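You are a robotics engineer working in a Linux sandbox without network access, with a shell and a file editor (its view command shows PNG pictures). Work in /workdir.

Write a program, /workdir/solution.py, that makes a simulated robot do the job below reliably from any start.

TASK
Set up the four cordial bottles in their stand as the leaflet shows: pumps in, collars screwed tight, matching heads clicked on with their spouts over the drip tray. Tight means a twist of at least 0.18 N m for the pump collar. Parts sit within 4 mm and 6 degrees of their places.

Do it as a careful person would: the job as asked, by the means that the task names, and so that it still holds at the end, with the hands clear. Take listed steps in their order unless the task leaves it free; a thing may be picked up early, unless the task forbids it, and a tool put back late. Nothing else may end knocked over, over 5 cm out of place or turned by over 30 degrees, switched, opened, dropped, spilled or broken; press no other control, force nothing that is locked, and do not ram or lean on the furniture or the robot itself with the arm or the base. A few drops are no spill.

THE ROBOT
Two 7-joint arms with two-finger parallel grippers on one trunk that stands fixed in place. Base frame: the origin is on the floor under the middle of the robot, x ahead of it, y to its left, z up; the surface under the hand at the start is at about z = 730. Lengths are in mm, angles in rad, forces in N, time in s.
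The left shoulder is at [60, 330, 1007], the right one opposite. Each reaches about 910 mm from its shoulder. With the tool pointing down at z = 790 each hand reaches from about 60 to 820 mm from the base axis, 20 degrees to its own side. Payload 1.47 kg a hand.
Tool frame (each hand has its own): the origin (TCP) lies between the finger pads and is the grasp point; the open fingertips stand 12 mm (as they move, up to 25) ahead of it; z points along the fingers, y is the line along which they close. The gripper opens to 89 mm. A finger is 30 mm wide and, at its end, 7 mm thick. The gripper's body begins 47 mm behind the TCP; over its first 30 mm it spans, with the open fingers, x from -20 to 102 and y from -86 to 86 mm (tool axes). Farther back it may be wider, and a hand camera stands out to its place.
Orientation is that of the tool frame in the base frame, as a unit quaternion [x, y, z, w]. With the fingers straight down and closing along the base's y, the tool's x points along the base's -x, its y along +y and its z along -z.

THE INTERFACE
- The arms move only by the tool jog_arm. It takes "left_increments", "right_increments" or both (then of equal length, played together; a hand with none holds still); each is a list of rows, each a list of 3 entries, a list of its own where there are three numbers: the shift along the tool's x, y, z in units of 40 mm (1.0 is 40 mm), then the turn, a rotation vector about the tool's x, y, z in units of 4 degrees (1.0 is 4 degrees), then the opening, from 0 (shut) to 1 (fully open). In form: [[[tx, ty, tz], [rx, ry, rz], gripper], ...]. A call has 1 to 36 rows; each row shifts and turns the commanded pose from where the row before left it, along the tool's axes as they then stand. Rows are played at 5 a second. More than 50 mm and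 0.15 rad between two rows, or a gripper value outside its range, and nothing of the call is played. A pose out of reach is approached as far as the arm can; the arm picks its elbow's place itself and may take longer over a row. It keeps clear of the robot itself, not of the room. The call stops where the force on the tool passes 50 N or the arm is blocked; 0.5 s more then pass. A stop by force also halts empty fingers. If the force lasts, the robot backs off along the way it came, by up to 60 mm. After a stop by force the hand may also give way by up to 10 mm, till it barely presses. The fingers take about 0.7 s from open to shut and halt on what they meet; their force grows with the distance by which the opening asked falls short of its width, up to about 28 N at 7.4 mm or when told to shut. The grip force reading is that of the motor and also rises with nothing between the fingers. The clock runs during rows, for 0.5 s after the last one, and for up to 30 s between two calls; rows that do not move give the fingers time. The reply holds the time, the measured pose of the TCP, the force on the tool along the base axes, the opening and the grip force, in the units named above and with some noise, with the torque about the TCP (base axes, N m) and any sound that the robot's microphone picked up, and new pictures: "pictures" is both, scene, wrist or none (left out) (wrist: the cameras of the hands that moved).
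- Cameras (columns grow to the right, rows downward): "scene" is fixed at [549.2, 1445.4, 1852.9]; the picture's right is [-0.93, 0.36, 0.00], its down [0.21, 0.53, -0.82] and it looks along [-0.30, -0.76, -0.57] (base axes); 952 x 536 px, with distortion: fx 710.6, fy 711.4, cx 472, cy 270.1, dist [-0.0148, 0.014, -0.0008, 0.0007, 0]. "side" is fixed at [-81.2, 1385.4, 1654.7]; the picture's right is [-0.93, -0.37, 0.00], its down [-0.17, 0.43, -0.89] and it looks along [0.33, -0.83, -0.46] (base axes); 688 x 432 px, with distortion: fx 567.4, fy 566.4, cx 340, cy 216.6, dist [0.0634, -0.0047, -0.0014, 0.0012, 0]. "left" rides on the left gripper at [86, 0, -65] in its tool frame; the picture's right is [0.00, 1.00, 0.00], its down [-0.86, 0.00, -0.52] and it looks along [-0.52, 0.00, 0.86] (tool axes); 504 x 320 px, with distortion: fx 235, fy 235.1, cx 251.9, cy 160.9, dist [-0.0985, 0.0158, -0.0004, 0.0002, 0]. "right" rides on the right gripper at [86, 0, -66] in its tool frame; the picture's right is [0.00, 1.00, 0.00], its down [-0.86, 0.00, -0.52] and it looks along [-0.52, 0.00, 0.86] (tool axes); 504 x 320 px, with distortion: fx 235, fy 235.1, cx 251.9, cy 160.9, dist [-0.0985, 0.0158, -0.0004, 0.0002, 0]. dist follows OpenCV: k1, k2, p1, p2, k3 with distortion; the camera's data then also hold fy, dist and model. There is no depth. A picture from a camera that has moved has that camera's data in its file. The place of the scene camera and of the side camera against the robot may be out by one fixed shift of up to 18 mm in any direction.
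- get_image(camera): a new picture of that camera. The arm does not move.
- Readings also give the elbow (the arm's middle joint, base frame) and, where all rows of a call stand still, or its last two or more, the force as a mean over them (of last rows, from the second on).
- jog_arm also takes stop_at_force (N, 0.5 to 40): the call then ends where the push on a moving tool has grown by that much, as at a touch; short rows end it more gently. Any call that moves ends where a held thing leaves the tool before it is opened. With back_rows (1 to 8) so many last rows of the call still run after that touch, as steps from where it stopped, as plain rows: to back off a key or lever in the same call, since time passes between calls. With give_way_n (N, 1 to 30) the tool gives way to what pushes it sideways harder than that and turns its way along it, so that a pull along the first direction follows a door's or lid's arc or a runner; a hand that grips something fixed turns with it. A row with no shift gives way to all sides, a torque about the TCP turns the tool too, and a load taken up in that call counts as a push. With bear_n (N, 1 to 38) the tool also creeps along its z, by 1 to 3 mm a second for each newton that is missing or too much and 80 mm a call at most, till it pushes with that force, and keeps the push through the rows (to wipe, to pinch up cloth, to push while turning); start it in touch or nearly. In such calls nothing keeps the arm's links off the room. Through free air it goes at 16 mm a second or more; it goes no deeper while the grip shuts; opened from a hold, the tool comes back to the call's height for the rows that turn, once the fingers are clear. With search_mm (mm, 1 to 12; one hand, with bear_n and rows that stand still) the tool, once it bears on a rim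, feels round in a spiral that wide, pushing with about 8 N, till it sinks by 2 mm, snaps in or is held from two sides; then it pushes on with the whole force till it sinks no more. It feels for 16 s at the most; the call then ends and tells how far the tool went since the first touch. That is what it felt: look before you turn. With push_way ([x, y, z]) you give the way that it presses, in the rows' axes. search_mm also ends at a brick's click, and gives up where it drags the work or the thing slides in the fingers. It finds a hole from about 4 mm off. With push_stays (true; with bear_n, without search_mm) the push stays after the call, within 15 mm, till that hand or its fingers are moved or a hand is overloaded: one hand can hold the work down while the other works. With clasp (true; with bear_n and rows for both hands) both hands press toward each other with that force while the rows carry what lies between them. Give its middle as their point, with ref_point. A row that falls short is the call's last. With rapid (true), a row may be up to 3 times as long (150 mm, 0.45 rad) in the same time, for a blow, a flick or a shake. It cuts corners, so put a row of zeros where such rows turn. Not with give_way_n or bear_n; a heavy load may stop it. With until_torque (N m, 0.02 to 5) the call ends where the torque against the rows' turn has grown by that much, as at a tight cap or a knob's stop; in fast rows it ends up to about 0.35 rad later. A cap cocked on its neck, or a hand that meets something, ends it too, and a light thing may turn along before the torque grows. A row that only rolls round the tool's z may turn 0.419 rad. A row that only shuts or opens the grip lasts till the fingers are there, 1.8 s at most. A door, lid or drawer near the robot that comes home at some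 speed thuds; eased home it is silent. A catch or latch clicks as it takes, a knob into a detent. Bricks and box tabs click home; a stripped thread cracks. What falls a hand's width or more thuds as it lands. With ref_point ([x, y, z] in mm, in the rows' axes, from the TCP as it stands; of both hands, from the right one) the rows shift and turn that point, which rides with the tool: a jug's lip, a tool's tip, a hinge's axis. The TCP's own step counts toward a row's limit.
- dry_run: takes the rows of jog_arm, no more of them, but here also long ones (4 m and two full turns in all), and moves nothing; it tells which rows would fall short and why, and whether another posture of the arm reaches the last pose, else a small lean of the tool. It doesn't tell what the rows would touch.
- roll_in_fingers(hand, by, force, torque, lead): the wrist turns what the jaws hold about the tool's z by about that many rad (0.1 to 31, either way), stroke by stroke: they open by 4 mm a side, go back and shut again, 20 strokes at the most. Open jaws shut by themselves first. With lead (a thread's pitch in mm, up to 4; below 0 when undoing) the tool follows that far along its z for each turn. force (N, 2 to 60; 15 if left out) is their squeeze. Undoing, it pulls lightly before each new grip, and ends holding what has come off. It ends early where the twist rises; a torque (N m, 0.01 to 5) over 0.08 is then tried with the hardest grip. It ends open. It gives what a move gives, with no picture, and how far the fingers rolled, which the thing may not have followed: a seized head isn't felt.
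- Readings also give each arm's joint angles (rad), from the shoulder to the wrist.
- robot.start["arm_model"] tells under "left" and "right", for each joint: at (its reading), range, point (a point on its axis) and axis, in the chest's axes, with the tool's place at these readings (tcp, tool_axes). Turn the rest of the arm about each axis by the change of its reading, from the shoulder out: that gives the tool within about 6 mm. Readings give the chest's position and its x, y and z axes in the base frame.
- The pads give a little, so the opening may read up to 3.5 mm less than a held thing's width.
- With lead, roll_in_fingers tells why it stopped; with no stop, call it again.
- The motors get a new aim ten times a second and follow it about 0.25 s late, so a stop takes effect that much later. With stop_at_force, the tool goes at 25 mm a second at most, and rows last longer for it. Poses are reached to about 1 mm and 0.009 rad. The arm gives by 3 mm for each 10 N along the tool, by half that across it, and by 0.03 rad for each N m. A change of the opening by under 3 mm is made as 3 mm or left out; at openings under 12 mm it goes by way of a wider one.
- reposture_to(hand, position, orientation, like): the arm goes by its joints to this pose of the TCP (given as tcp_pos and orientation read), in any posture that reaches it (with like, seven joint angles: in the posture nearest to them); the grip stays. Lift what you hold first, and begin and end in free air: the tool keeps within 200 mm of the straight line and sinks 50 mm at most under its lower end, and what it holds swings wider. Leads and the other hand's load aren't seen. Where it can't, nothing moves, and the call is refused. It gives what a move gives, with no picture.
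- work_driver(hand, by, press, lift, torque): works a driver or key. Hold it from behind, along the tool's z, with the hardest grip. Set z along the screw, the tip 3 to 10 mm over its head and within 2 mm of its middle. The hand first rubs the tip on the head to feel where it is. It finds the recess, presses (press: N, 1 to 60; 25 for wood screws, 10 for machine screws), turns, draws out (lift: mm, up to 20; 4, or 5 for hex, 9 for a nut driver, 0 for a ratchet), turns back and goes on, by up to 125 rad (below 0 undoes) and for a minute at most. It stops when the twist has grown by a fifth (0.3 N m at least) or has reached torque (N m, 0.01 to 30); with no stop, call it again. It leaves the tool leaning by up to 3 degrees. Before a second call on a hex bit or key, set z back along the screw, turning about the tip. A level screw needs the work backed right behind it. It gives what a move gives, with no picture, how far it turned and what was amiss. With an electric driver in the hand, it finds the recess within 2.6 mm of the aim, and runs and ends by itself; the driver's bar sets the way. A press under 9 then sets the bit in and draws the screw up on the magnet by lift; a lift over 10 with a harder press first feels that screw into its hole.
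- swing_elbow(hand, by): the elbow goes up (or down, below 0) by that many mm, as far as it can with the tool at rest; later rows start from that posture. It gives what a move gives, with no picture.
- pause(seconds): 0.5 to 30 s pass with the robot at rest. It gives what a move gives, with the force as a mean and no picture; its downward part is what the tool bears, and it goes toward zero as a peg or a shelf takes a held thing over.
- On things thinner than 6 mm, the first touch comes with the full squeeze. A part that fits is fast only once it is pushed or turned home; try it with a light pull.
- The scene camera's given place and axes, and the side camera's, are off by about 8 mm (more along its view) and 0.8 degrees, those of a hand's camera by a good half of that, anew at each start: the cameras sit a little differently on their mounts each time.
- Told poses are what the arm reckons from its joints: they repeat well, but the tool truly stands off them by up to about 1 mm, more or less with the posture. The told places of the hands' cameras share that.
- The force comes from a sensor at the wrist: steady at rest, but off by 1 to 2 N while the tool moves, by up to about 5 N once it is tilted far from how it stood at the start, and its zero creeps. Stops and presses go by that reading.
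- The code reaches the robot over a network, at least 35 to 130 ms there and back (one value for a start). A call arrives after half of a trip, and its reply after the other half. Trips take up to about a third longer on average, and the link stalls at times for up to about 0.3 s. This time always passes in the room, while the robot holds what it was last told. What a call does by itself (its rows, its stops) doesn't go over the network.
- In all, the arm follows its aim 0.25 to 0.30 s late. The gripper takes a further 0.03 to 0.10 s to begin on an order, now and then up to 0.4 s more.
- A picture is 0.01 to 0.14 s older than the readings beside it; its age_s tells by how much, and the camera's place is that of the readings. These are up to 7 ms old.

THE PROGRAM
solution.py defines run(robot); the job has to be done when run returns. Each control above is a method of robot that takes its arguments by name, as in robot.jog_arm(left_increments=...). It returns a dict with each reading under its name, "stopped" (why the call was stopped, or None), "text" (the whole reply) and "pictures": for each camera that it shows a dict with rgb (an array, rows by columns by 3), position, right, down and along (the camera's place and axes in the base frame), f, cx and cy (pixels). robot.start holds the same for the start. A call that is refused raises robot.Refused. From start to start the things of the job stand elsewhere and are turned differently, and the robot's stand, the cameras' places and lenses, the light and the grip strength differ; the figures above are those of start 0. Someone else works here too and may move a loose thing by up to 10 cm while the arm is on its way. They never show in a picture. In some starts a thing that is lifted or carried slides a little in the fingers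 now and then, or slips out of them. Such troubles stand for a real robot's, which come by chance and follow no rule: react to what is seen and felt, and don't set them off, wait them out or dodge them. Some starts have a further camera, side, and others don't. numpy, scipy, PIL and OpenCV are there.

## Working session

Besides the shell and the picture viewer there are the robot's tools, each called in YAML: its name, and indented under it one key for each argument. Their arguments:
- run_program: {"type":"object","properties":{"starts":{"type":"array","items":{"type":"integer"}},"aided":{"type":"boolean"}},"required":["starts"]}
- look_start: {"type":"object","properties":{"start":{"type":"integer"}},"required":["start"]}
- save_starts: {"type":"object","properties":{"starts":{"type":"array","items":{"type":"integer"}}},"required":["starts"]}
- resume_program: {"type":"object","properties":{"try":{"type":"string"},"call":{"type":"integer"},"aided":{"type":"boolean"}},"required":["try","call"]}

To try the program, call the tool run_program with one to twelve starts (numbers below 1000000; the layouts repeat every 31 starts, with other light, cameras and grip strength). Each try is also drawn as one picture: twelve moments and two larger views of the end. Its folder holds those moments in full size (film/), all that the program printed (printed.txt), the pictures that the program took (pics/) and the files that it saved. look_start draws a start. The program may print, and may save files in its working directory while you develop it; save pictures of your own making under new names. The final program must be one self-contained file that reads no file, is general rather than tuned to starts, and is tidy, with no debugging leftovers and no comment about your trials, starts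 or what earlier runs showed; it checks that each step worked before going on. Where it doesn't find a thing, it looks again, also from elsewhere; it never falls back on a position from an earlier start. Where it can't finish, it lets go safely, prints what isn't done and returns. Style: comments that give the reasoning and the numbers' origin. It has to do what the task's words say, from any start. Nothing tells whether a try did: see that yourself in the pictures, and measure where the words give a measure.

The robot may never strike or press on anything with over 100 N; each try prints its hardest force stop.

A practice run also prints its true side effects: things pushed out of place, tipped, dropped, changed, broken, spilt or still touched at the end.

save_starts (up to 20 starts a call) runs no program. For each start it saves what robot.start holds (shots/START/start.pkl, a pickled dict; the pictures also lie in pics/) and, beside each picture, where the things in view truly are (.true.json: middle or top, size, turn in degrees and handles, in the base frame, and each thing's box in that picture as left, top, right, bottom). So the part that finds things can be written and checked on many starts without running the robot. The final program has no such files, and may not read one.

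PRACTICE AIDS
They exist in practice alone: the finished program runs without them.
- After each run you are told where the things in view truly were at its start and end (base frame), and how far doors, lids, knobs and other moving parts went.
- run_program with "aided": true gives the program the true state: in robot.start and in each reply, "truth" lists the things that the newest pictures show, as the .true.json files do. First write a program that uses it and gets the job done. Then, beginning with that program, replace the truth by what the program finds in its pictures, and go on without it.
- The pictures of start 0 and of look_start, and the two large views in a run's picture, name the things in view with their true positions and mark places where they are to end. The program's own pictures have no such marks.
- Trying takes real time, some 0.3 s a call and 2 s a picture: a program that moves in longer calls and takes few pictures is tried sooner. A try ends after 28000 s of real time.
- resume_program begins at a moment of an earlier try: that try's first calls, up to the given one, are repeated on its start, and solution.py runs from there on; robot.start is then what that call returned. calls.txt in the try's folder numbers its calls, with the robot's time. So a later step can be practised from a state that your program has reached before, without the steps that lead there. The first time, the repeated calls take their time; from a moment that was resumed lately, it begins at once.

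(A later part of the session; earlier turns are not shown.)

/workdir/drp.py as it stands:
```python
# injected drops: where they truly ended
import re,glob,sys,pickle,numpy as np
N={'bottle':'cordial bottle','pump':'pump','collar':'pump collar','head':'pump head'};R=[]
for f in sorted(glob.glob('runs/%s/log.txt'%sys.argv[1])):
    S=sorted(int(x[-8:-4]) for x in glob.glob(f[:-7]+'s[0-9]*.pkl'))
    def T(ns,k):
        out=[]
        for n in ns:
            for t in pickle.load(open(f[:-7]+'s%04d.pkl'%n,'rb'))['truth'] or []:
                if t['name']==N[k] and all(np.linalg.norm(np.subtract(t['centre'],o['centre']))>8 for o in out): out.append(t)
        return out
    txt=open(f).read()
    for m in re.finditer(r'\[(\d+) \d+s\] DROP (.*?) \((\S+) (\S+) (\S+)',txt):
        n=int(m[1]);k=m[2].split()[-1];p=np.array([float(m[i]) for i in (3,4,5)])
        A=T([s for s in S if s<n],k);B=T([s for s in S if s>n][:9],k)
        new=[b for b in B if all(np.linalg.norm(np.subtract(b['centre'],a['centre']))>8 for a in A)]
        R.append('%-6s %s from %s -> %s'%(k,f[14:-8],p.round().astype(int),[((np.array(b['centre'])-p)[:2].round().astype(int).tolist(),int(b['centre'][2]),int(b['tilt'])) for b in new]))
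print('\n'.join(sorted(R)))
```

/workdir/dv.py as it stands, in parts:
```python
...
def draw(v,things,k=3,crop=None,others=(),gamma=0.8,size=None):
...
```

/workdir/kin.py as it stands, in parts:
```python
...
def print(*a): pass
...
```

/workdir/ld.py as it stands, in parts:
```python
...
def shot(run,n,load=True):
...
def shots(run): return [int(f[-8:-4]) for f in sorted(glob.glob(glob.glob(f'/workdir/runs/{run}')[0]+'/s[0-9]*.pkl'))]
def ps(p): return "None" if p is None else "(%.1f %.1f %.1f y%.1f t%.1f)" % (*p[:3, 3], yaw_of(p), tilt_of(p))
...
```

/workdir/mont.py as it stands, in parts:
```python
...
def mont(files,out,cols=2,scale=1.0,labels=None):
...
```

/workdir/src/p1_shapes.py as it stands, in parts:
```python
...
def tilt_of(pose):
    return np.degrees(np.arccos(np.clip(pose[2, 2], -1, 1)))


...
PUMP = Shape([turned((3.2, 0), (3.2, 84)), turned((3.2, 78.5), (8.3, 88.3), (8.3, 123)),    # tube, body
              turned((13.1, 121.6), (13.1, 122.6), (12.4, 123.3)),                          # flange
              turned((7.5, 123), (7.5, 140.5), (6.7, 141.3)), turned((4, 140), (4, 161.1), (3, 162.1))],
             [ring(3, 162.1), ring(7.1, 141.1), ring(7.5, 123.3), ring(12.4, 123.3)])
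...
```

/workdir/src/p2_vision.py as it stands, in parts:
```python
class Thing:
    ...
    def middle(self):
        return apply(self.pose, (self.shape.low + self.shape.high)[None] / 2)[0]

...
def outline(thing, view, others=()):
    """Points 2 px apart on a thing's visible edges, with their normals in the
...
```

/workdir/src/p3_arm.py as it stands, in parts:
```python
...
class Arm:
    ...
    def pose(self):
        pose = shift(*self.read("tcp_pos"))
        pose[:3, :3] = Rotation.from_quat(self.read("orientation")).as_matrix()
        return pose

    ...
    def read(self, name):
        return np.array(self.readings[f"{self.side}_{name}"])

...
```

run_program:
  starts: [33,39,46,54,55,56,58,61,37,44]
  aided: true

```text
start 33: the program ran to its end; ended at 1814 s after 864 calls; force stops 0; side effects: none; picture: runs/030_start33/film.png
truly, at the start (base frame, mm): bottle stand middle [529.0, 97.0, 758.0], turned -177.0 degrees; cordial bottle middle [601.0, 491.0, 807.0], turned -90.0 degrees; pump middle [650.0, -87.0, 825.0], turned -90.0 degrees; cordial bottle middle [397.0, 314.0, 807.0], turned -144.0 degrees; pump middle [650.0, -149.0, 825.0], turned -90.0 degrees; cordial bottle middle [579.0, 400.0, 807.0], turned -171.0 degrees; pump middle [650.0, -211.0, 825.0], turned -90.0 degrees; cordial bottle middle [481.0, 436.0, 807.0], turned 30.0 degrees; pump middle [650.0, -273.0, 825.0], turned -90.0 degrees; pump collar middle [438.0, -13.0, 739.0], turned 95.0 degrees; pump head middle [475.0, -149.0, 748.0], turned -136.0 degrees; pump collar middle [605.0, -112.0, 745.0], turned -93.0 degrees; pump head middle [491.0, -305.0, 748.0], turned 81.0 degrees; pump collar middle [569.0, -45.0, 745.0], turned -41.0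 degrees; pump head middle [378.0, -34.0, 742.0], turned -8.0 degrees; pump collar middle [591.0, -323.0, 745.0], turned 1.0 degrees
truly, at the end (base frame, mm): bottle stand middle [529.0, 97.0, 758.0], turned -177.0 degrees; cordial bottle middle [636.0, 74.0, 817.0], turned -88.0 degrees; pump middle [636.0, 75.0, 847.0], turned -77.0 degrees; cordial bottle middle [566.0, 71.0, 817.0], turned -178.0 degrees; pump middle [426.0, 64.0, 847.0], turned -32.0 degrees; cordial bottle middle [496.0, 67.0, 817.0], turned -179.0 degrees; pump middle [566.0, 71.0, 847.0], turned -59.0 degrees; cordial bottle middle [426.0, 64.0, 817.0], turned 1.0 degrees; pump middle [496.0, 68.0, 847.0], turned -50.0 degrees; pump collar middle [566.0, 71.0, 883.0], turned 121.0 degrees; pump head middle [635.0, 98.0, 929.0], turned -177.0 degrees; pump collar middle [426.0, 64.0, 883.0], turned -97.0 degrees; pump head middle [565.0, 94.0, 929.0], turned -177.0 degrees; pump collar middle [496.0, 67.0, 883.0], turned 125.0 degrees; pump head middle [495.0, 90.0, 929.0], turned -177.0 degrees; pump collar middle [636.0, 74.0, 883.0], turned -61.0 degrees
Looking round again: the teal bottle has slipped out of the fingers.
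Looking round again: the pump has slipped out of the fingers.
Looking round again: the collar has slipped out of the fingers.
Looking round again: the yellow head is not where it was.
Looking round again: the green head has slipped out of the fingers.

start 39: the program ran to its end; ended at 837 s after 392 calls; force stops 0; side effects: none; picture: runs/030_start39/film.png
truly, at the start (base frame, mm): bottle stand middle [508.0, 86.0, 758.0], turned -97.0 degrees; cordial bottle middle [530.0, 486.0, 807.0], turned -45.0 degrees; pump middle [600.0, -137.0, 825.0], turned -90.0 degrees; cordial bottle middle [536.0, 345.0, 807.0], turned -96.0 degrees; pump middle [600.0, -199.0, 825.0], turned -90.0 degrees; cordial bottle middle [350.0, 441.0, 807.0], turned -63.0 degrees; pump middle [600.0, -261.0, 825.0], turned -90.0 degrees; cordial bottle middle [363.0, 279.0, 807.0], turned 64.0 degrees; pump middle [600.0, -323.0, 825.0], turned -90.0 degrees; pump collar middle [332.0, -310.0, 744.0], turned 171.0 degrees; pump head middle [349.0, -81.0, 742.0], turned -85.0 degrees; pump collar middle [533.0, -178.0, 745.0], turned 75.0 degrees; pump head middle [418.0, -333.0, 748.0], turned -113.0 degrees; pump collar middle [469.0, -226.0, 745.0], turned 136.0 degrees; pump head middle [390.0, -158.0, 748.0], turned -15.0 degrees; pump collar middle [495.0, -357.0, 745.0], turned 85.0 degrees
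truly, at the end (base frame, mm): bottle stand middle [508.0, 86.0, 758.0], turned -97.0 degrees; cordial bottle middle [549.0, 187.0, 817.0], turned 173.0 degrees; pump middle [609.0, 106.0, 775.0], turned -11.0 degrees; cordial bottle middle [540.0, 117.0, 817.0], turned -99.0 degrees; pump middle [533.0, 47.0, 847.0], turned -57.0 degrees; cordial bottle middle [532.0, 47.0, 817.0], turned 172.0 degrees; pump middle [541.0, 118.0, 847.0], turned -59.0 degrees; cordial bottle middle [522.0, -21.0, 817.0], turned 83.0 degrees; pump middle [523.0, -21.0, 847.0], turned -58.0 degrees; pump collar middle [332.0, -310.0, 744.0], turned 171.0 degrees; pump head middle [349.0, -81.0, 742.0], turned -85.0 degrees; pump collar middle [533.0, -178.0, 745.0], turned 75.0 degrees; pump head middle [418.0, -333.0, 748.0], turned -113.0 degrees; pump collar middle [469.0, -226.0, 745.0], turned 136.0 degrees; pump head middle [390.0, -158.0, 748.0], turned -15.0 degrees; pump collar middle [495.0, -357.0, 745.0], turned 85.0 degrees
Looking round again: the teal bottle has slipped out of the fingers.
Looking round again: the pump has slipped out of the fingers.
Looking round again: the pump has slipped out of the fingers.
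Looking round again: no pump is to be seen.
Looking round again: no hand can get at the pump.
Looking round again: no hand can get at the pump.
Not done at the teal bottle: the pump is not in place.
Not done at the green bottle: the collar is not in place.
Not done at the green bottle: the collar is not tight.
Not done at the red bottle: the collar is not in place.
Not done at the red bottle: the collar is not tight.
Not done at the yellow bottle: the collar is not in place.
Not done at the yellow bottle: the collar is not tight.
Not done at the teal bottle: the collar is not in place.
Not done at the teal bottle: the collar is not tight.
Not done at the green bottle: the head is not in place.
Not done at the green bottle: the head is not clicked on.
Not done at the red bottle: the head is not in place.
Not done at the red bottle: the head is not clicked on.
Not done at the yellow bottle: the head is not in place.
Not done at the yellow bottle: the head is not clicked on.
Not done at the teal bottle: the head is not in place.
Not done at the teal bottle: the head is not clicked on.

start 46: the program ran to its end; ended at 894 s after 419 calls; force stops 0; side effects: none; picture: runs/030_start46/film.png
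truly, at the start (base frame, mm): bottle stand middle [527.0, 99.0, 758.0], turned 168.0 degrees; cordial bottle middle [491.0, 416.0, 807.0], turned -139.0 degrees; pump middle [655.0, -93.0, 825.0], turned -90.0 degrees; cordial bottle middle [435.0, 554.0, 807.0], turned -94.0 degrees; pump middle [655.0, -155.0, 825.0], turned -90.0 degrees; cordial bottle middle [555.0, 317.0, 807.0], turned -111.0 degrees; pump middle [655.0, -217.0, 825.0], turned -90.0 degrees; cordial bottle middle [588.0, 400.0, 807.0], turned 12.0 degrees; pump middle [654.0, -279.0, 825.0], turned -90.0 degrees; pump collar middle [525.0, -70.0, 745.0], turned 94.0 degrees; pump head middle [503.0, -188.0, 748.0], turned 137.0 degrees; pump collar middle [587.0, -69.0, 745.0], turned -160.0 degrees; pump head middle [418.0, -288.0, 748.0], turned -46.0 degrees; pump collar middle [578.0, -265.0, 745.0], turned 104.0 degrees; pump head middle [439.0, -77.0, 748.0], turned 17.0 degrees; pump collar middle [507.0, -288.0, 745.0], turned -177.0 degrees
truly, at the end (base frame, mm): bottle stand middle [527.0, 99.0, 758.0], turned 168.0 degrees; cordial bottle middle [624.0, 51.0, 817.0], turned 168.0 degrees; pump middle [558.0, 67.0, 847.0], turned -72.0 degrees; cordial bottle middle [557.0, 66.0, 817.0], turned -102.0 degrees; pump middle [419.0, 94.0, 847.0], turned -51.0 degrees; cordial bottle middle [487.0, 80.0, 817.0], turned 169.0 degrees; pump middle [693.0, -98.0, 743.0], turned -18.0 degrees; cordial bottle middle [418.0, 94.0, 817.0], turned -11.0 degrees; pump middle [488.0, 82.0, 847.0], turned -52.0 degrees; pump collar middle [525.0, -70.0, 745.0], turned 94.0 degrees; pump head middle [503.0, -188.0, 748.0], turned 137.0 degrees; pump collar middle [587.0, -69.0, 745.0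], turned -160.0 degrees; pump head middle [418.0, -288.0, 748.0], turned -46.0 degrees; pump collar middle [578.0, -265.0, 745.0], turned 104.0 degrees; pump head middle [439.0, -77.0, 748.0], turned 17.0 degrees; pump collar middle [507.0, -288.0, 745.0], turned -177.0 degrees
Looking round again: the green bottle has slipped out of the fingers.
Looking round again: the pump has slipped out of the fingers.
Looking round again: no hand can get at the pump.
Looking round again: the pump is not where it was.
Looking round again: no hand can get at the pump.
Looking round again: no hand can get at the pump.
Looking round again: no hand can get at the pump.
Not done at the teal bottle: the pump is not in place.
Not done at the red bottle: the collar is not in place.
Not done at the red bottle: the collar is not tight.
Not done at the yellow bottle: the collar is not in place.
Not done at the yellow bottle: the collar is not tight.
Not done at the green bottle: the collar is not in place.
Not done at the green bottle: the collar is not tight.
Not done at the teal bottle: the collar is not in place.
Not done at the teal bottle: the collar is not tight.
Not done at the red bottle: the head is not in place.
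Not done at the red bottle: the head is not clicked on.
Not done at the yellow bottle: the head is not in place.
Not done at the yellow bottle: the head is not clicked on.
Not done at the green bottle: the head is not in place.
Not done at the green bottle: the head is not clicked on.
Not done at the teal bottle: the head is not in place.
Not done at the teal bottle: the head is not clicked on.

start 54: the program ran to its end; ended at 1945 s after 903 calls; force stops 0; side effects: none; picture: runs/030_start54/film.png
truly, at the start (base frame, mm): bottle stand middle [561.0, 130.0, 758.0], turned -86.0 degrees; cordial bottle middle [597.0, 541.0, 807.0], turned -53.0 degrees; pump middle [650.0, -87.0, 825.0], turned -90.0 degrees; cordial bottle middle [416.0, 543.0, 807.0], turned -75.0 degrees; pump middle [650.0, -149.0, 825.0], turned -90.0 degrees; cordial bottle middle [573.0, 424.0, 807.0], turned -5.0 degrees; pump middle [650.0, -211.0, 825.0], turned -90.0 degrees; cordial bottle middle [519.0, 331.0, 807.0], turned 32.0 degrees; pump middle [650.0, -273.0, 825.0], turned -90.0 degrees; pump collar middle [562.0, -56.0, 745.0], turned -173.0 degrees; pump head middle [447.0, -110.0, 748.0], turned -82.0 degrees; pump collar middle [587.0, -144.0, 745.0], turned 41.0 degrees; pump head middle [465.0, -304.0, 748.0], turned 51.0 degrees; pump collar middle [550.0, -214.0, 745.0], turned -90.0 degrees; pump head middle [407.0, -26.0, 742.0], turned -100.0 degrees; pump collar middle [557.0, -272.0, 745.0], turned 110.0 degrees
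truly, at the end (base frame, mm): bottle stand middle [561.0, 130.0, 758.0], turned -86.0 degrees; cordial bottle middle [581.0, 237.0, 817.0], turned -88.0 degrees; pump middle [581.0, 238.0, 847.0], turned -47.0 degrees; cordial bottle middle [586.0, 167.0, 817.0], turned 93.0 degrees; pump middle [586.0, 167.0, 847.0], turned -81.0 degrees; cordial bottle middle [591.0, 97.0, 817.0], turned 3.0 degrees; pump middle [591.0, 98.0, 847.0], turned -67.0 degrees; cordial bottle middle [597.0, 28.0, 817.0], turned -87.0 degrees; pump middle [597.0, 28.0, 847.0], turned -76.0 degrees; pump collar middle [591.0, 97.0, 883.0], turned -148.0 degrees; pump head middle [558.0, 236.0, 929.0], turned -86.0 degrees; pump collar middle [581.0, 237.0, 883.0], turned 175.0 degrees; pump head middle [563.0, 165.0, 929.0], turned -86.0 degrees; pump collar middle [597.0, 28.0, 883.0], turned -123.0 degrees; pump head middle [569.0, 96.0, 929.0], turned -86.0 degrees; pump collar middle [586.0, 167.0, 883.0], turned -5.0 degrees
Looking round again: the green bottle has slipped out of the fingers.
Looking round again: the green bottle has slipped out of the fingers.
Looking round again: the pump has slipped out of the fingers.
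Looking round again: the collar has slipped out of the fingers.
Looking round again: the yellow head has slipped out of the fingers.

start 55: the program ran to its end; ended at 2003 s after 898 calls; force stops 0; side effects: none; picture: runs/030_start55/film.png
truly, at the start (base frame, mm): bottle stand middle [438.0, 53.0, 758.0], turned -175.0 degrees; cordial bottle middle [367.0, 400.0, 807.0], turned -92.0 degrees; pump middle [550.0, -187.0, 825.0], turned -90.0 degrees; cordial bottle middle [416.0, 287.0, 807.0], turned -40.0 degrees; pump middle [550.0, -249.0, 825.0], turned -90.0 degrees; cordial bottle middle [500.0, 288.0, 807.0], turned -87.0 degrees; pump middle [550.0, -311.0, 825.0], turned -90.0 degrees; cordial bottle middle [305.0, 214.0, 807.0], turned 39.0 degrees; pump middle [550.0, -373.0, 825.0], turned -90.0 degrees; pump collar middle [438.0, -278.0, 745.0], turned 7.0 degrees; pump head middle [366.0, -248.0, 748.0], turned 149.0 degrees; pump collar middle [362.0, -136.0, 744.0], turned 154.0 degrees; pump head middle [296.0, -414.0, 748.0], turned -82.0 degrees; pump collar middle [500.0, -310.0, 745.0], turned -177.0 degrees; pump head middle [286.0, -150.0, 742.0], turned -11.0 degrees; pump collar middle [423.0, -424.0, 744.0], turned -27.0 degrees
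truly, at the end (base frame, mm): bottle stand middle [438.0, 53.0, 758.0], turned -175.0 degrees; cordial bottle middle [545.0, 34.0, 817.0], turned -87.0 degrees; pump middle [406.0, 23.0, 847.0], turned 149.0 degrees; cordial bottle middle [476.0, 29.0, 817.0], turned 4.0 degrees; pump middle [545.0, 34.0, 847.0], turned -50.0 degrees; cordial bottle middle [406.0, 22.0, 817.0], turned -87.0 degrees; pump middle [336.0, 17.0, 847.0], turned -56.0 degrees; cordial bottle middle [336.0, 16.0, 817.0], turned 3.0 degrees; pump middle [476.0, 28.0, 847.0], turned -35.0 degrees; pump collar middle [545.0, 34.0, 883.0], turned -11.0 degrees; pump head middle [543.0, 56.0, 929.0], turned -175.0 degrees; pump collar middle [476.0, 29.0, 883.0], turned 107.0 degrees; pump head middle [474.0, 51.0, 929.0], turned -175.0 degrees; pump collar middle [336.0, 16.0, 883.0], turned 151.0 degrees; pump head middle [404.0, 46.0, 928.0], turned -175.0 degrees; pump collar middle [406.0, 22.0, 883.0], turned 159.0 degrees
Looking round again: it stayed in the hand.
Looking round again: the pump has slipped out of the fingers.
Looking round again: the collar has slipped out of the fingers.
Looking round again: the teal head is not where it was.
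Looking round again: the red head has slipped out of the fingers.

start 56: the program ran to its end; ended at 836 s after 414 calls; force stops 0; side effects: none; picture: runs/030_start56/film.png
truly, at the start (base frame, mm): bottle stand middle [589.0, 83.0, 758.0], turned -95.0 degrees; cordial bottle middle [592.0, 409.0, 807.0], turned 145.0 degrees; pump middle [650.0, -137.0, 825.0], turned -90.0 degrees; cordial bottle middle [447.0, 354.0, 807.0], turned -70.0 degrees; pump middle [650.0, -199.0, 825.0], turned -90.0 degrees; cordial bottle middle [587.0, 317.0, 807.0], turned -111.0 degrees; pump middle [650.0, -261.0, 825.0], turned -90.0 degrees; cordial bottle middle [402.0, 268.0, 807.0], turned 114.0 degrees; pump middle [650.0, -323.0, 825.0], turned -90.0 degrees; pump collar middle [380.0, -161.0, 743.0], turned 73.0 degrees; pump head middle [466.0, -196.0, 748.0], turned 170.0 degrees; pump collar middle [461.0, -70.0, 739.0], turned -28.0 degrees; pump head middle [427.0, -361.0, 742.0], turned 147.0 degrees; pump collar middle [604.0, -140.0, 745.0], turned -178.0 degrees; pump head middle [408.0, -240.0, 748.0], turned 168.0 degrees; pump collar middle [587.0, -375.0, 744.0], turned -1.0 degrees
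truly, at the end (base frame, mm): bottle stand middle [589.0, 83.0, 758.0], turned -95.0 degrees; cordial bottle middle [627.0, 186.0, 817.0], turned 175.0 degrees; pump middle [734.0, -40.0, 739.0], turned 175.0 degrees; cordial bottle middle [620.0, 116.0, 817.0], turned 174.0 degrees; pump middle [628.0, 187.0, 847.0], turned -55.0 degrees; cordial bottle middle [613.0, 46.0, 817.0], turned 174.0 degrees; pump middle [621.0, 115.0, 847.0], turned -55.0 degrees; cordial bottle middle [606.0, -23.0, 817.0], turned -6.0 degrees; pump middle [607.0, -23.0, 847.0], turned -75.0 degrees; pump collar middle [380.0, -161.0, 743.0], turned 73.0 degrees; pump head middle [466.0, -196.0, 748.0], turned 170.0 degrees; pump collar middle [461.0, -70.0, 739.0], turned -28.0 degrees; pump head middle [427.0, -361.0, 742.0], turned 147.0 degrees; pump collar middle [604.0, -140.0, 745.0], turned -178.0 degrees; pump head middle [408.0, -240.0, 748.0], turned 168.0 degrees; pump collar middle [587.0, -375.0, 744.0], turned -1.0 degrees
Looking round again: the yellow bottle has slipped out of the fingers.
Looking round again: the pump has slipped out of the fingers.
Looking round again: no hand can get at the pump.
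Looking round again: no hand can get at the pump.
Looking round again: no hand can get at the pump.
Looking round again: no hand can get at the pump.
Looking round again: no hand can get at the pump.
Not done at the red bottle: the pump is not in place.
Not done at the teal bottle: the collar is not in place.
Not done at the teal bottle: the collar is not tight.
Not done at the green bottle: the collar is not in place.
Not done at the green bottle: the collar is not tight.
Not done at the yellow bottle: the collar is not in place.
Not done at the yellow bottle: the collar is not tight.
Not done at the red bottle: the collar is not in place.
Not done at the red bottle: the collar is not tight.
Not done at the teal bottle: the head is not in place.
Not done at the teal bottle: the head is not clicked on.
Not done at the green bottle: the head is not in place.
Not done at the green bottle: the head is not clicked on.
Not done at the yellow bottle: the head is not in place.
Not done at the yellow bottle: the head is not clicked on.
Not done at the red bottle: the head is not in place.
Not done at the red bottle: the head is not clicked on.

start 58: the program ran to its end; ended at 822 s after 397 calls; force stops 0; side effects: none; picture: runs/030_start58/film.png
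truly, at the start (base frame, mm): bottle stand middle [479.0, 34.0, 758.0], turned -90.0 degrees; cordial bottle middle [478.0, 391.0, 807.0], turned -91.0 degrees; pump middle [550.0, -187.0, 825.0], turned -90.0 degrees; cordial bottle middle [396.0, 350.0, 807.0], turned -50.0 degrees; pump middle [550.0, -249.0, 825.0], turned -90.0 degrees; cordial bottle middle [488.0, 255.0, 807.0], turned 141.0 degrees; pump middle [550.0, -311.0, 825.0], turned -90.0 degrees; cordial bottle middle [313.0, 257.0, 807.0], turned -133.0 degrees; pump middle [550.0, -373.0, 825.0], turned -90.0 degrees; pump collar middle [470.0, -154.0, 745.0], turned -138.0 degrees; pump head middle [287.0, -106.0, 742.0], turned 161.0 degrees; pump collar middle [486.0, -233.0, 745.0], turned 55.0 degrees; pump head middle [322.0, -419.0, 748.0], turned 47.0 degrees; pump collar middle [475.0, -336.0, 745.0], turned -112.0 degrees; pump head middle [315.0, -190.0, 748.0], turned 54.0 degrees; pump collar middle [518.0, -433.0, 743.0], turned -24.0 degrees
truly, at the end (base frame, mm): bottle stand middle [479.0, 34.0, 758.0], turned -90.0 degrees; cordial bottle middle [505.0, 140.0, 817.0], turned -89.0 degrees; pump middle [509.0, 0.0, 847.0], turned -69.0 degrees; cordial bottle middle [507.0, 69.0, 817.0], turned -180.0 degrees; pump middle [506.0, 140.0, 847.0], turned -49.0 degrees; cordial bottle middle [508.0, -1.0, 817.0], turned 91.0 degrees; pump middle [509.0, -71.0, 847.0], turned -69.0 degrees; cordial bottle middle [508.0, -71.0, 817.0], turned 90.0 degrees; pump middle [648.0, -235.0, 739.0], turned 34.0 degrees; pump collar middle [470.0, -154.0, 745.0], turned -138.0 degrees; pump head middle [287.0, -106.0, 742.0], turned 161.0 degrees; pump collar middle [486.0, -233.0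, 745.0], turned 55.0 degrees; pump head middle [322.0, -419.0, 748.0], turned 47.0 degrees; pump collar middle [475.0, -336.0, 745.0], turned -112.0 degrees; pump head middle [315.0, -190.0, 748.0], turned 54.0 degrees; pump collar middle [518.0, -433.0, 743.0], turned -24.0 degrees
Looking round again: the yellow bottle has slipped out of the fingers.
Looking round again: the pump has slipped out of the fingers.
Looking round again: no hand can get at the pump.
Looking round again: no hand can get at the pump.
Looking round again: no hand can get at the pump.
Looking round again: no hand can get at the pump.
Looking round again: no hand can get at the pump.
Not done at the green bottle: the pump is not in place.
Not done at the teal bottle: the collar is not in place.
Not done at the teal bottle: the collar is not tight.
Not done at the red bottle: the collar is not in place.
Not done at the red bottle: the collar is not tight.
Not done at the yellow bottle: the collar is not in place.
Not done at the yellow bottle: the collar is not tight.
Not done at the green bottle: the collar is not in place.
Not done at the green bottle: the collar is not tight.
Not done at the teal bottle: the head is not in place.
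Not done at the teal bottle: the head is not clicked on.
Not done at the red bottle: the head is not in place.
Not done at the red bottle: the head is not clicked on.
Not done at the yellow bottle: the head is not in place.
Not done at the yellow bottle: the head is not clicked on.
Not done at the green bottle: the head is not in place.
Not done at the green bottle: the head is not clicked on.

start 61: the program ran to its end; ended at 977 s after 458 calls; force stops 0; side effects: none; picture: runs/030_start61/film.png
truly, at the start (base frame, mm): bottle stand middle [459.0, -22.0, 758.0], turned 9.0 degrees; cordial bottle middle [523.0, 448.0, 807.0], turned -30.0 degrees; pump middle [600.0, -187.0, 825.0], turned -90.0 degrees; cordial bottle middle [461.0, 261.0, 807.0], turned 26.0 degrees; pump middle [600.0, -249.0, 825.0], turned -90.0 degrees; cordial bottle middle [379.0, 389.0, 807.0], turned -1.0 degrees; pump middle [600.0, -311.0, 825.0], turned -90.0 degrees; cordial bottle middle [350.0, 243.0, 807.0], turned 107.0 degrees; pump middle [600.0, -373.0, 825.0], turned -90.0 degrees; pump collar middle [456.0, -305.0, 745.0], turned 115.0 degrees; pump head middle [383.0, -252.0, 748.0], turned -124.0 degrees; pump collar middle [486.0, -240.0, 745.0], turned -124.0 degrees; pump head middle [402.0, -379.0, 748.0], turned -90.0 degrees; pump collar middle [527.0, -324.0, 745.0], turned 110.0 degrees; pump head middle [358.0, -156.0, 748.0], turned 120.0 degrees; pump collar middle [520.0, -418.0, 745.0], turned -17.0 degrees
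truly, at the end (base frame, mm): bottle stand middle [459.0, -22.0, 758.0], turned 9.0 degrees; cordial bottle middle [350.0, -11.0, 817.0], turned -80.0 degrees; pump middle [490.0, 12.0, 847.0], turned -70.0 degrees; cordial bottle middle [420.0, 1.0, 817.0], turned 9.0 degrees; pump middle [560.0, 23.0, 847.0], turned -71.0 degrees; cordial bottle middle [488.0, 10.0, 817.0], turned 10.0 degrees; pump middle [421.0, 1.0, 847.0], turned -51.0 degrees; cordial bottle middle [558.0, 22.0, 817.0], turned 9.0 degrees; pump middle [530.0, -166.0, 743.0], turned -19.0 degrees; pump collar middle [418.0, -305.0, 745.0], turned 115.0 degrees; pump head middle [345.0, -253.0, 748.0], turned -124.0 degrees; pump collar middle [448.0, -240.0, 745.0], turned -124.0 degrees; pump head middle [364.0, -379.0, 748.0], turned -90.0 degrees; pump collar middle [489.0, -324.0, 745.0], turned 110.0 degrees; pump head middle [320.0, -157.0, 748.0], turned 120.0 degrees; pump collar middle [482.0, -418.0, 745.0], turned -17.0 degrees
Looking round again: the green bottle has slipped out of the fingers.
Looking round again: the pump has slipped out of the fingers.
Looking round again: the yellow head has slipped out of the fingers.
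Looking round again: no hand can get at the pump.
Looking round again: no hand can get at the pump.
Looking round again: no hand can get at the pump.
Looking round again: no hand can get at the pump.
Not done at the teal bottle: the pump is not in place.
Not done at the yellow bottle: the collar is not in place.
Not done at the yellow bottle: the collar is not tight.
Not done at the red bottle: the collar is not in place.
Not done at the red bottle: the collar is not tight.
Not done at the green bottle: the collar is not in place.
Not done at the green bottle: the collar is not tight.
Not done at the teal bottle: the collar is not in place.
Not done at the teal bottle: the collar is not tight.
Not done at the yellow bottle: the head is not in place.
Not done at the yellow bottle: the head is not clicked on.
Not done at the red bottle: the head is not in place.
Not done at the red bottle: the head is not clicked on.
Not done at the green bottle: the head is not in place.
Not done at the green bottle: the head is not clicked on.
Not done at the teal bottle: the head is not in place.
Not done at the teal bottle: the head is not clicked on.

start 37: the program ran to its end; ended at 958 s after 438 calls; force stops 0; side effects: none; picture: runs/030_start37/film.png
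truly, at the start (base frame, mm): bottle stand middle [521.0, 111.0, 758.0], turned -173.0 degrees; cordial bottle middle [591.0, 417.0, 807.0], turned -134.0 degrees; pump middle [650.0, -137.0, 825.0], turned -90.0 degrees; cordial bottle middle [452.0, 494.0, 807.0], turned -118.0 degrees; pump middle [650.0, -199.0, 825.0], turned -90.0 degrees; cordial bottle middle [576.0, 294.0, 807.0], turned -41.0 degrees; pump middle [650.0, -261.0, 825.0], turned -90.0 degrees; cordial bottle middle [454.0, 405.0, 807.0], turned 95.0 degrees; pump middle [650.0, -323.0, 825.0], turned -90.0 degrees; pump collar middle [447.0, -79.0, 743.0], turned -126.0 degrees; pump head middle [516.0, -226.0, 748.0], turned -176.0 degrees; pump collar middle [704.0, -223.0, 743.0], turned -44.0 degrees; pump head middle [514.0, -333.0, 748.0], turned -116.0 degrees; pump collar middle [596.0, -265.0, 745.0], turned -5.0 degrees; pump head middle [452.0, -131.0, 748.0], turned -90.0 degrees; pump collar middle [657.0, -383.0, 743.0], turned -27.0 degrees
truly, at the end (base frame, mm): bottle stand middle [521.0, 111.0, 758.0], turned -173.0 degrees; cordial bottle middle [629.0, 97.0, 817.0], turned -173.0 degrees; pump middle [421.0, 71.0, 847.0], turned -52.0 degrees; cordial bottle middle [558.0, 87.0, 817.0], turned -173.0 degrees; pump middle [630.0, 98.0, 847.0], turned -72.0 degrees; cordial bottle middle [490.0, 80.0, 817.0], turned 7.0 degrees; pump middle [559.0, 88.0, 847.0], turned -53.0 degrees; cordial bottle middle [421.0, 71.0, 817.0], turned 97.0 degrees; pump middle [632.0, -170.0, 745.0], turned 173.0 degrees; pump collar middle [427.0, -75.0, 743.0], turned -166.0 degrees; pump head middle [478.0, -227.0, 748.0], turned -176.0 degrees; pump collar middle [701.0,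 -223.0, 739.0], turned -44.0 degrees; pump head middle [476.0, -333.0, 748.0], turned -116.0 degrees; pump collar middle [558.0, -265.0, 745.0], turned -5.0 degrees; pump head middle [414.0, -131.0, 748.0], turned -90.0 degrees; pump collar middle [639.0, -385.0, 743.0], turned 12.0 degrees
Looking round again: the red bottle has slipped out of the fingers.
Looking round again: the pump has slipped out of the fingers.
Looking round again: the pump rack is not where it was.
Looking round again: no hand can get at the pump.
Looking round again: no hand can get at the pump.
Looking round again: no hand can get at the pump.
Not done at the red bottle: the pump is not in place.
Not done at the teal bottle: the collar is not in place.
Not done at the teal bottle: the collar is not tight.
Not done at the green bottle: the collar is not in place.
Not done at the green bottle: the collar is not tight.
Not done at the yellow bottle: the collar is not in place.
Not done at the yellow bottle: the collar is not tight.
Not done at the red bottle: the collar is not in place.
Not done at the red bottle: the collar is not tight.
Not done at the teal bottle: the head is not in place.
Not done at the teal bottle: the head is not clicked on.
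Not done at the green bottle: the head is not in place.
Not done at the green bottle: the head is not clicked on.
Not done at the yellow bottle: the head is not in place.
Not done at the yellow bottle: the head is not clicked on.
Not done at the red bottle: the head is not in place.
Not done at the red bottle: the head is not clicked on.

start 44: the program ran to its end; ended at 703 s after 265 calls; force stops 0; side effects: pb bottle yellow on the floor; picture: runs/030_start44/film.png
truly, at the start (base frame, mm): bottle stand middle [481.0, 126.0, 758.0], turned -88.0 degrees; cordial bottle middle [520.0, 446.0, 807.0], turned -64.0 degrees; pump middle [600.0, -87.0, 825.0], turned -90.0 degrees; cordial bottle middle [462.0, 530.0, 807.0], turned 83.0 degrees; pump middle [600.0, -149.0, 825.0], turned -90.0 degrees; cordial bottle middle [551.0, 329.0, 807.0], turned 129.0 degrees; pump middle [600.0, -211.0, 825.0], turned -90.0 degrees; cordial bottle middle [371.0, 346.0, 807.0], turned -52.0 degrees; pump middle [600.0, -273.0, 825.0], turned -90.0 degrees; pump collar middle [654.0, -150.0, 743.0], turned 48.0 degrees; pump head middle [487.0, -193.0, 748.0], turned -160.0 degrees; pump collar middle [349.0, -222.0, 745.0], turned 141.0 degrees; pump head middle [345.0, -312.0, 748.0], turned -90.0 degrees; pump collar middle [414.0, -248.0, 745.0], turned 2.0 degrees; pump head middle [405.0, -90.0, 748.0], turned 81.0 degrees; pump collar middle [549.0, -291.0, 745.0], turned -93.0 degrees
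truly, at the end (base frame, mm): bottle stand middle [481.0, 126.0, 758.0], turned -88.0 degrees; cordial bottle middle [503.0, 233.0, 817.0], turned -88.0 degrees; pump middle [600.0, -87.0, 825.0], turned -90.0 degrees; cordial bottle middle [507.0, 163.0, 817.0], turned 2.0 degrees; pump middle [600.0, -149.0, 825.0], turned -90.0 degrees; cordial bottle middle [510.0, 93.0, 817.0], turned 2.0 degrees; pump middle [600.0, -211.0, 825.0], turned -90.0 degrees; cordial bottle middle [369.0, 420.0, 26.0], turned 163.0 degrees; pump middle [600.0, -273.0, 825.0], turned -90.0 degrees; pump collar middle [654.0, -150.0, 743.0], turned 48.0 degrees; pump head middle [487.0, -193.0, 748.0], turned -160.0 degrees; pump collar middle [349.0, -222.0, 745.0], turned 141.0 degrees; pump head middle [345.0, -312.0, 748.0], turned -90.0 degrees; pump collar middle [414.0, -248.0, 745.0], turned 2.0 degrees; pump head middle [405.0, -90.0, 748.0], turned 81.0 degrees; pump collar middle [549.0, -291.0, 745.0], turned -93.0 degrees
Looking round again: the yellow bottle has slipped out of the fingers.
Looking round again: no yellow bottle is to be seen.
Looking round again: no yellow bottle is to be seen.
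Looking round again: no yellow bottle is to be seen.
Looking round again: no yellow bottle is to be seen.
Not done at the yellow bottle: the bottle is not in place.
Not done at the teal bottle: the pump is not in place.
Not done at the green bottle: the pump is not in place.
Not done at the red bottle: the pump is not in place.
Not done at the yellow bottle: the pump is not in place.
Not done at the teal bottle: the collar is not in place.
Not done at the teal bottle: the collar is not tight.
Not done at the green bottle: the collar is not in place.
Not done at the green bottle: the collar is not tight.
Not done at the red bottle: the collar is not in place.
Not done at the red bottle: the collar is not tight.
Not done at the yellow bottle: the collar is not in place.
Not done at the yellow bottle: the collar is not tight.
Not done at the teal bottle: the head is not in place.
Not done at the teal bottle: the head is not clicked on.
Not done at the green bottle: the head is not in place.
Not done at the green bottle: the head is not clicked on.
Not done at the red bottle: the head is not in place.
Not done at the red bottle: the head is not clicked on.
Not done at the yellow bottle: the head is not in place.
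Not done at the yellow bottle: the head is not clicked on.
```

```bash
cd /workdir; python3 drp.py '030_*' | cut -c1-120; cat > t48.py <<'EOF'
exec(open('ld.py').read().split('if __name')[0])
ims=[];L=[39,46,56,58,61,37]
for s in L:
    r='030_start%d'%s;V=[shot(r,n) for n in shots(r)[-9:]]
    tr=[t for v in V for t in v.true if t.shape is PUMP and tilt_of(t.pose)>20][0];b=[t for t in V[-1].T if t.shape is PUMP and t.pose is not None and tilt_of(t.pose)>20]
    v=max(V,key=lambda v:len(outline(tr,v,[t for t in v.T if t.pose is not None and t.shape is not PUMP])[0]))
    print(s,ps(tr.pose),[ps(t.pose) for t in b],'rack',ps(v.T[1].pose),'leaf',ps(v.T[2].pose));ims.append(draw(v,[],1.0))
mont(ims,'v/a.png',3,1,list(map(str,L)))
EOF
python3 t48.py
```

```text
bottle 33 from [720 279 791] -> [([0, 0], 801, 0)]
bottle 37 from [518 244 849] -> [([-70, -30], 756, 90)]
bottle 39 from [631 360 812] -> [([1, 2], 807, 0)]
bottle 44 from [399  88 814] -> [([-30, 332], 26, 90)]
bottle 46 from [467 426 811] -> [([1, 0], 807, 0)]
bottle 54 from [415 331 812] -> [([3, -2], 807, 0)]
bottle 55 from [463  51 812] -> [([-76, 67], 1017, 11), ([35, 180], 1006, 4), ([19, 147], 1016, 3), ([-75, 370], 1027, 1
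bottle 56 from [501 136 812] -> [([-128, -57], 756, 90)]
bottle 58 from [380 171 812] -> [([-75, -72], 756, 90)]
bottle 61 from [446 140 809] -> [([0, 0], 801, 0)]
collar 33 from [537  54 945] -> [([14, -149], 745, 180)]
collar 54 from [444 -35 814] -> [([31, 2], 744, 164)]
collar 55 from [ 464 -213  807] -> [([-4, -1], 745, 0)]
head   33 from [ 499 -198  813] -> [([-2, 30], 748, 0)]
head   54 from [576 -86 851] -> []
head   55 from [416 -76 940] -> [([57, -84], 745, 79)]
head   61 from [ 417 -191  802] -> []
pump   33 from [504  14 909] -> [([-42, -104], 745, 84)]
pump   37 from [ 638 -154  911] -> [([32, -16], 745, 85)]
pump   39 from [640 109 897] -> [([-31, -3], 775, 58)]
pump   46 from [722 -79 896] -> [([-29, -19], 743, 82)]
pump   54 from [679 102 897] -> [([47, -40], 739, 85)]
pump   55 from [ 503 -100  889] -> [([-42, -26], 743, 82)]
pump   56 from [619 -40 917] -> [([115, 0], 739, 85)]
pump   58 from [ 608 -281  896] -> [([40, 46], 739, 85)]
pump   61 from [ 549 -117  893] -> [([6, -48], 743, 82)]Traceback (most recent call last):
  File "/workdir/t48.py", line 5, in <module>
    tr=[t for v in V for t in v.true if t.shape is PUMP and tilt_of(t.pose)>20][0];b=[t for t in V[-1].T if t.shape is PUMP and t.pose is not None and tilt_of(t.pose)>20]
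       ~~~~~~~~~~~~~~~~~~~~~~~~~~~~~~~~~~~~~~~~~~~~~~~~~~~~~~~~~~~~~~~~~~~~~~~~^^^
IndexError: list index out of range
```

View /workdir/v/a.png

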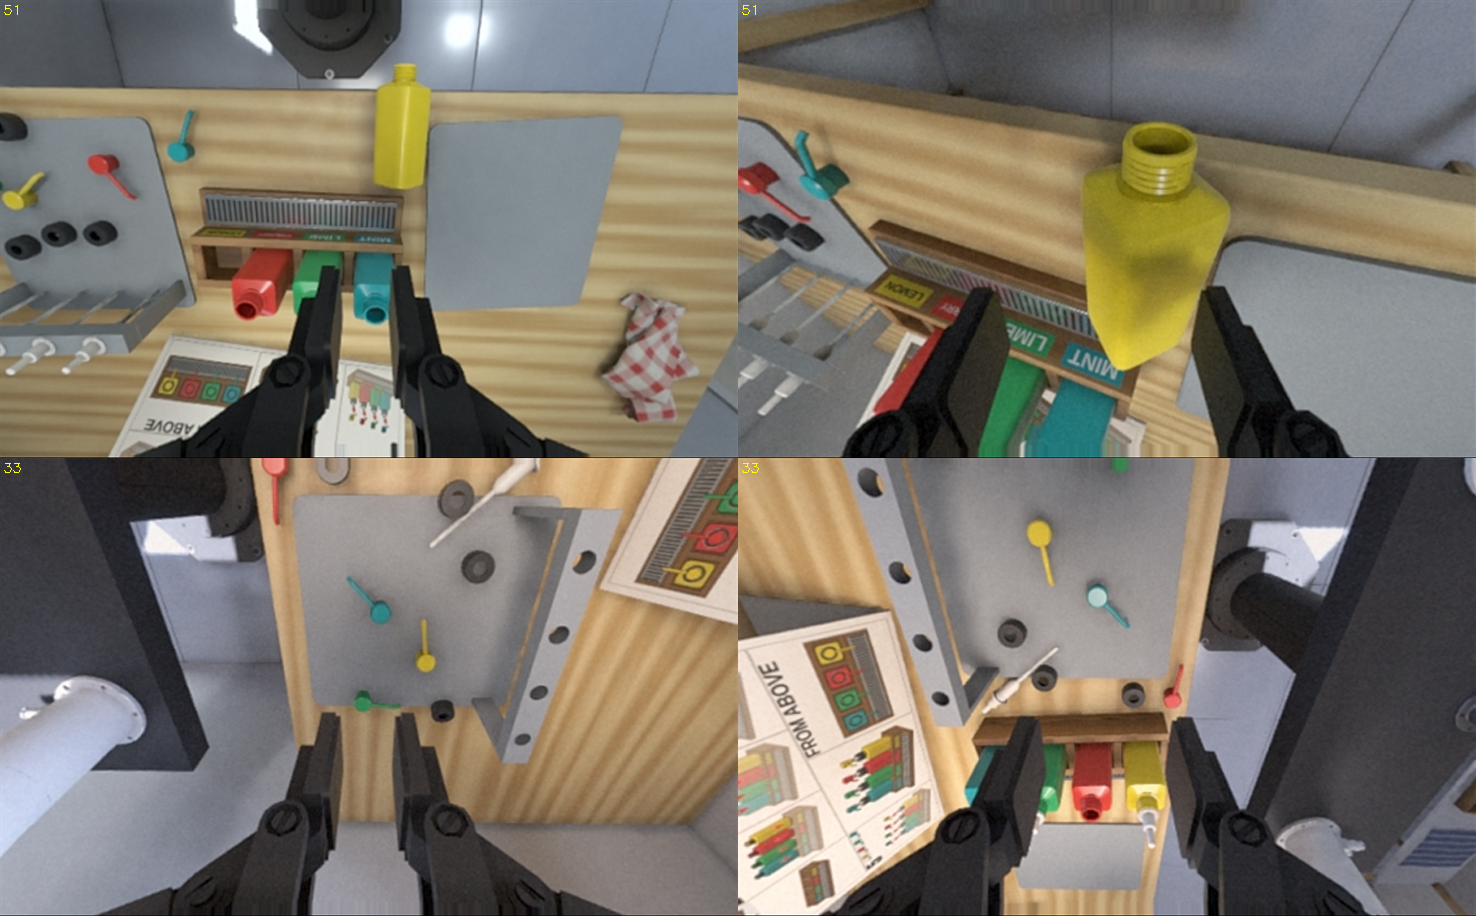

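```bash
cd /workdir && cat > t48.py <<'EOF'
exec(open('ld.py').read().split('if __name')[0])
ims=[];L=[39,46,56,58,61,37]
for s in L:
    r='030_start%d'%s;V=[shot(r,n) for n in shots(r)[-9:]]
    b=[t for t in V[-1].T if t.shape is PUMP and t.pose is not None and tilt_of(t.pose)>20];tr=b[0]
    v=max(V,key=lambda v:len(outline(tr,v,[t for t in v.T if t.pose is not None and t.shape is not PUMP])[0]))
    print(s,ps(tr.pose),tr.middle.round(),'top',(tr.pose@(0,0,162,1))[:3].round(),'rack',ps(v.T[1].pose),'leaf',ps(v.T[2].pose));ims.append(draw(v,[],1.0))
mont(ims,'v/a.png',3,1,list(map(str,L)))
EOF
python3 t48.py
```

```text
39 (675.0 32.7 745.2 y87.9 t85.3) [678. 113. 752.] top [681. 194. 758.] rack (599.7 -229.8 736.0 y90.0 t0.0) leaf (671.0 75.0 730.0 y-90.4 t0.0)
46 (747.3 112.5 739.2 y86.5 t85.3) [752. 193. 746.] top [757. 274. 752.] rack (654.9 -185.2 736.0 y90.0 t0.0) leaf (751.2 68.4 730.0 y-92.0 t0.0)
56 (732.6 40.5 733.2 y-88.4 t85.3) [735. -40. 740.] top [ 737. -121.  746.] rack (652.1 -229.5 736.0 y90.0 t0.0) leaf (754.2 32.9 730.0 y-91.8 t0.0)
58 (687.1 -303.3 733.2 y118.4 t85.3) [ 649. -232.  740.] top [ 610. -161.  746.] rack (550.6 -278.4 736.0 y90.2 t0.0) leaf (652.5 -54.3 730.0 y-85.4 t0.0)
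61 (546.0 -86.6 739.2 y-101.9 t85.3) [ 529. -166.  746.] top [ 513. -245.  752.] rack (561.5 -279.9 736.0 y90.1 t0.0) leaf (689.9 -4.8 730.0 y-91.6 t0.0)
37 (625.0 -250.7 739.2 y84.9 t85.3) [ 632. -170.  746.] top [639. -90. 752.] rack (611.8 -229.9 736.0 y90.2 t0.0) leaf (744.7 102.1 730.0 y-98.1 t0.0)
```

View /workdir/v/a.png

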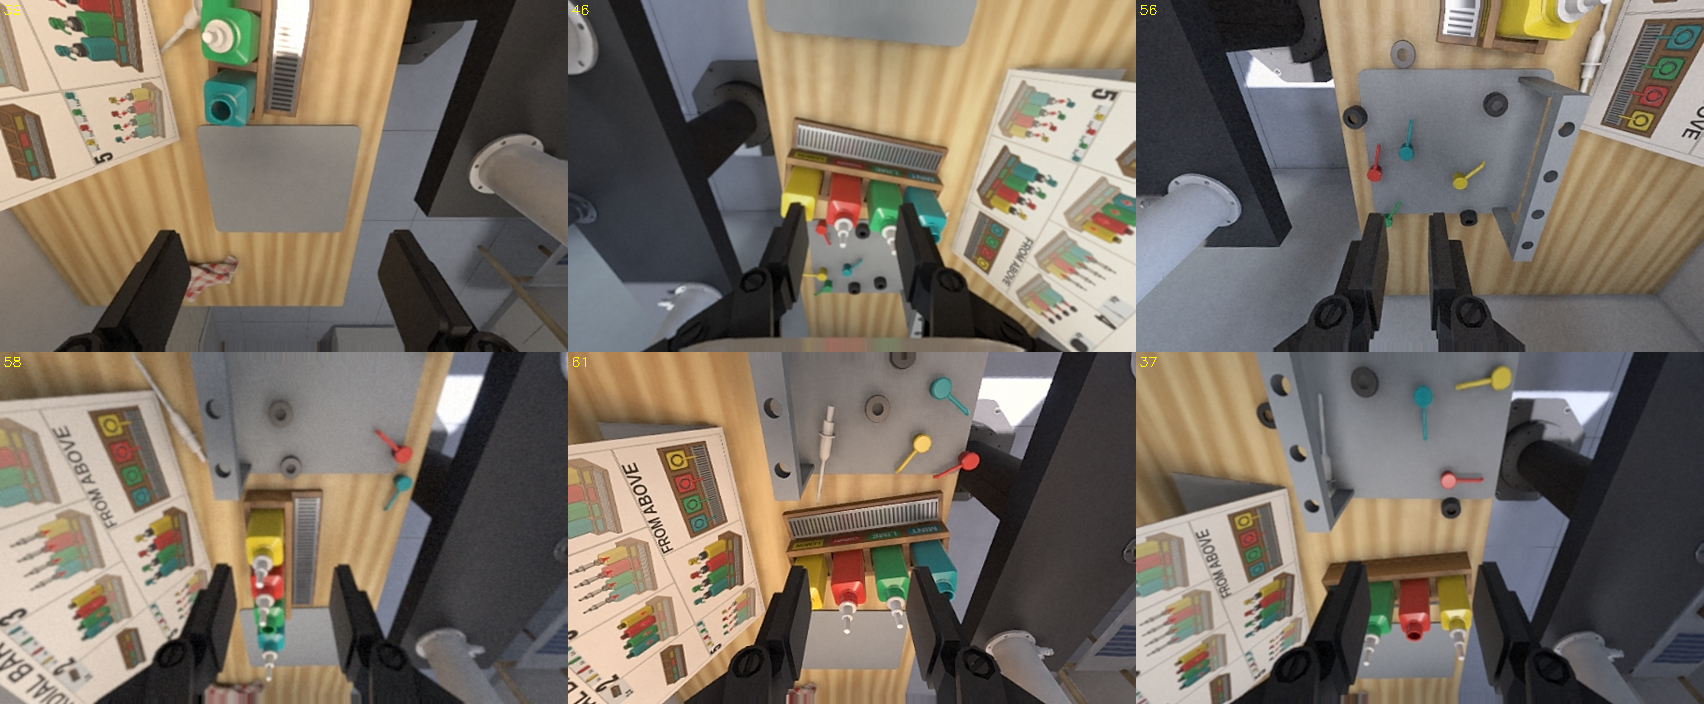

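```bash
cd /workdir; for s in 39 46; do grep -v ']      \.' runs/030_start$s/log.txt | grep -E 'DROP pump|MISHAP|TAKE pump|stock pump (None|\(\S+ \S+ 7[345])' | grep -A30 'DROP pump' | cut -c1-150; done; grep -B3 -A4 DROP runs/030_start44/log.txt | cut -c1-150; grep TAKE runs/030_start44/log.txt | tail -1
```

```text
[286 554s] DROP pump (640.1 109.1 896.8 y156.0 t0.2)
[288 556s] MISHAP the pump has slipped out of the fingers
[325 646s]    stock pump None 
[325 646s] MISHAP no pump is to be seen
[362 760s]    stock pump (675.0 32.7 745.2 y87.9 t85.3) agr 0.38 ERR far
[362 760s] MISHAP no hand can get at the pump
[389 837s]    stock pump (672.0 32.8 748.5 y87.3 t85.3) agr 0.32 ERR far
[389 837s] MISHAP no hand can get at the pump
[176 349s] DROP pump (721.8 -79.0 895.6 y-153.5 t0.4)
[178 352s] MISHAP the pump has slipped out of the fingers
[217 454s]    stock pump (654.5 -92.1 744.0 y90.0 t0.0) agr 0.62 ERR [-0.5  0.9  0. ] tilt 0
[217 454s]    stock pump (654.5 -154.1 744.0 y90.0 t0.0) agr 0.60 ERR [-0.5  0.9  0. ] tilt 0
[217 454s]    stock pump (743.5 111.9 748.1 y-95.7 t92.4) agr 0.33 ERR far
[217 454s]    stock pump (654.7 -277.9 744.0 y90.0 t0.0) agr 0.57 ERR [0.7 1.1 0.1] tilt 0
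[217 454s] TAKE pump right cost 8.9 grasp 4.5 foot 0 tool (654.7 -277.9 897.5 y-170.0 t0.0) way [0. 0. 1.]
[240 519s] TAKE pump right cost 8.9 grasp 4.5 foot 0 tool (654.2 -154.4 897.5 y-170.0 t0.0) way [0. 0. 1.]
[264 559s] TAKE pump right cost 9.0 grasp 4.5 foot 0 tool (653.8 -92.2 897.5 y-149.9 t0.0) way [0. 0. 1.]
[293 605s] MISHAP no hand can get at the pump
[322 670s]    stock pump (742.9 111.1 750.3 y-95.6 t93.4) agr 0.39 ERR far
[322 670s] TAKE pump left cost 96.2 grasp 30.0 foot 1 tool (735.2 170.4 763.1 y84.2 t40.1) way [0. 0. 1.]
[328 693s] TAKE pump left cost 42.8 grasp 24.0 foot 0 tool (740.4 260.9 769.6 y-93.0 t22.2) way [0. 0. 1.]
[334 704s] MISHAP the pump is not where it was
[363 762s]    stock pump (751.8 113.2 739.2 y90.8 t85.3) agr 0.37 ERR far
[363 762s] MISHAP no hand can get at the pump
[390 827s]    stock pump (747.3 112.5 739.2 y86.5 t85.3) agr 0.34 ERR far
[390 827s] MISHAP no hand can get at the pump
[417 894s]    stock pump (745.5 112.4 739.2 y86.0 t85.3) agr 0.34 ERR far
[417 894s] MISHAP no hand can get at the pump
[113 227s]   hold#27 yellow bottle change [0.4 0.0 0.0 | -0.0 0.0 0.4] vs nominal [0.8 0.0 0.1 | 0.0 0.1 0.4] agr 0.56 ERR [ 0.1  0.5 -0.3] tilt 0
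[113 227s] PLACE left cost 0.3 grasp 0.0 foot 0 tool (512.9 22.4 851.8 y92.1 t0.1) way [0. 0. 1.]
[114 232s]      . l jog_  (399.2 87.2 919.5 y105.1 t0.2) w 52.0 F [-0.1  0.5 -0.1] T [-0.07 -0.02  0.01] 
[114 232s] DROP yellow bottle (399.0 87.6 813.7 y105.5 t0.2)
[115 233s]      . l jog_  (399.6 88.2 919.4 y105.1 t0.2) w 64.0 F [-0.3  0.6  0.3] T [-0.09 -0.05  0.  ] 
[116 235s]      . l jog_  (399.6 88.2 919.3 y105.1 t0.2) w 0.0 F [-0.2  0.5  0.3] T [-0.08 -0.03  0.  ] heard: thud, thud
[116 235s] MISHAP the yellow bottle has slipped out of the fingers
[117 239s]      . l repo  (400.0 120.5 1079.9 y-0.2 t9.8) w 0.0 F [0.  0.4 0.1] T [-0.06 -0.02  0.01] 
[103 211s] TAKE yellow bottle left cost 0.5 grasp 0.0 foot 0 tool (371.1 346.8 841.9 y-142.2 t0.0) way [0. 0. 1.]
```

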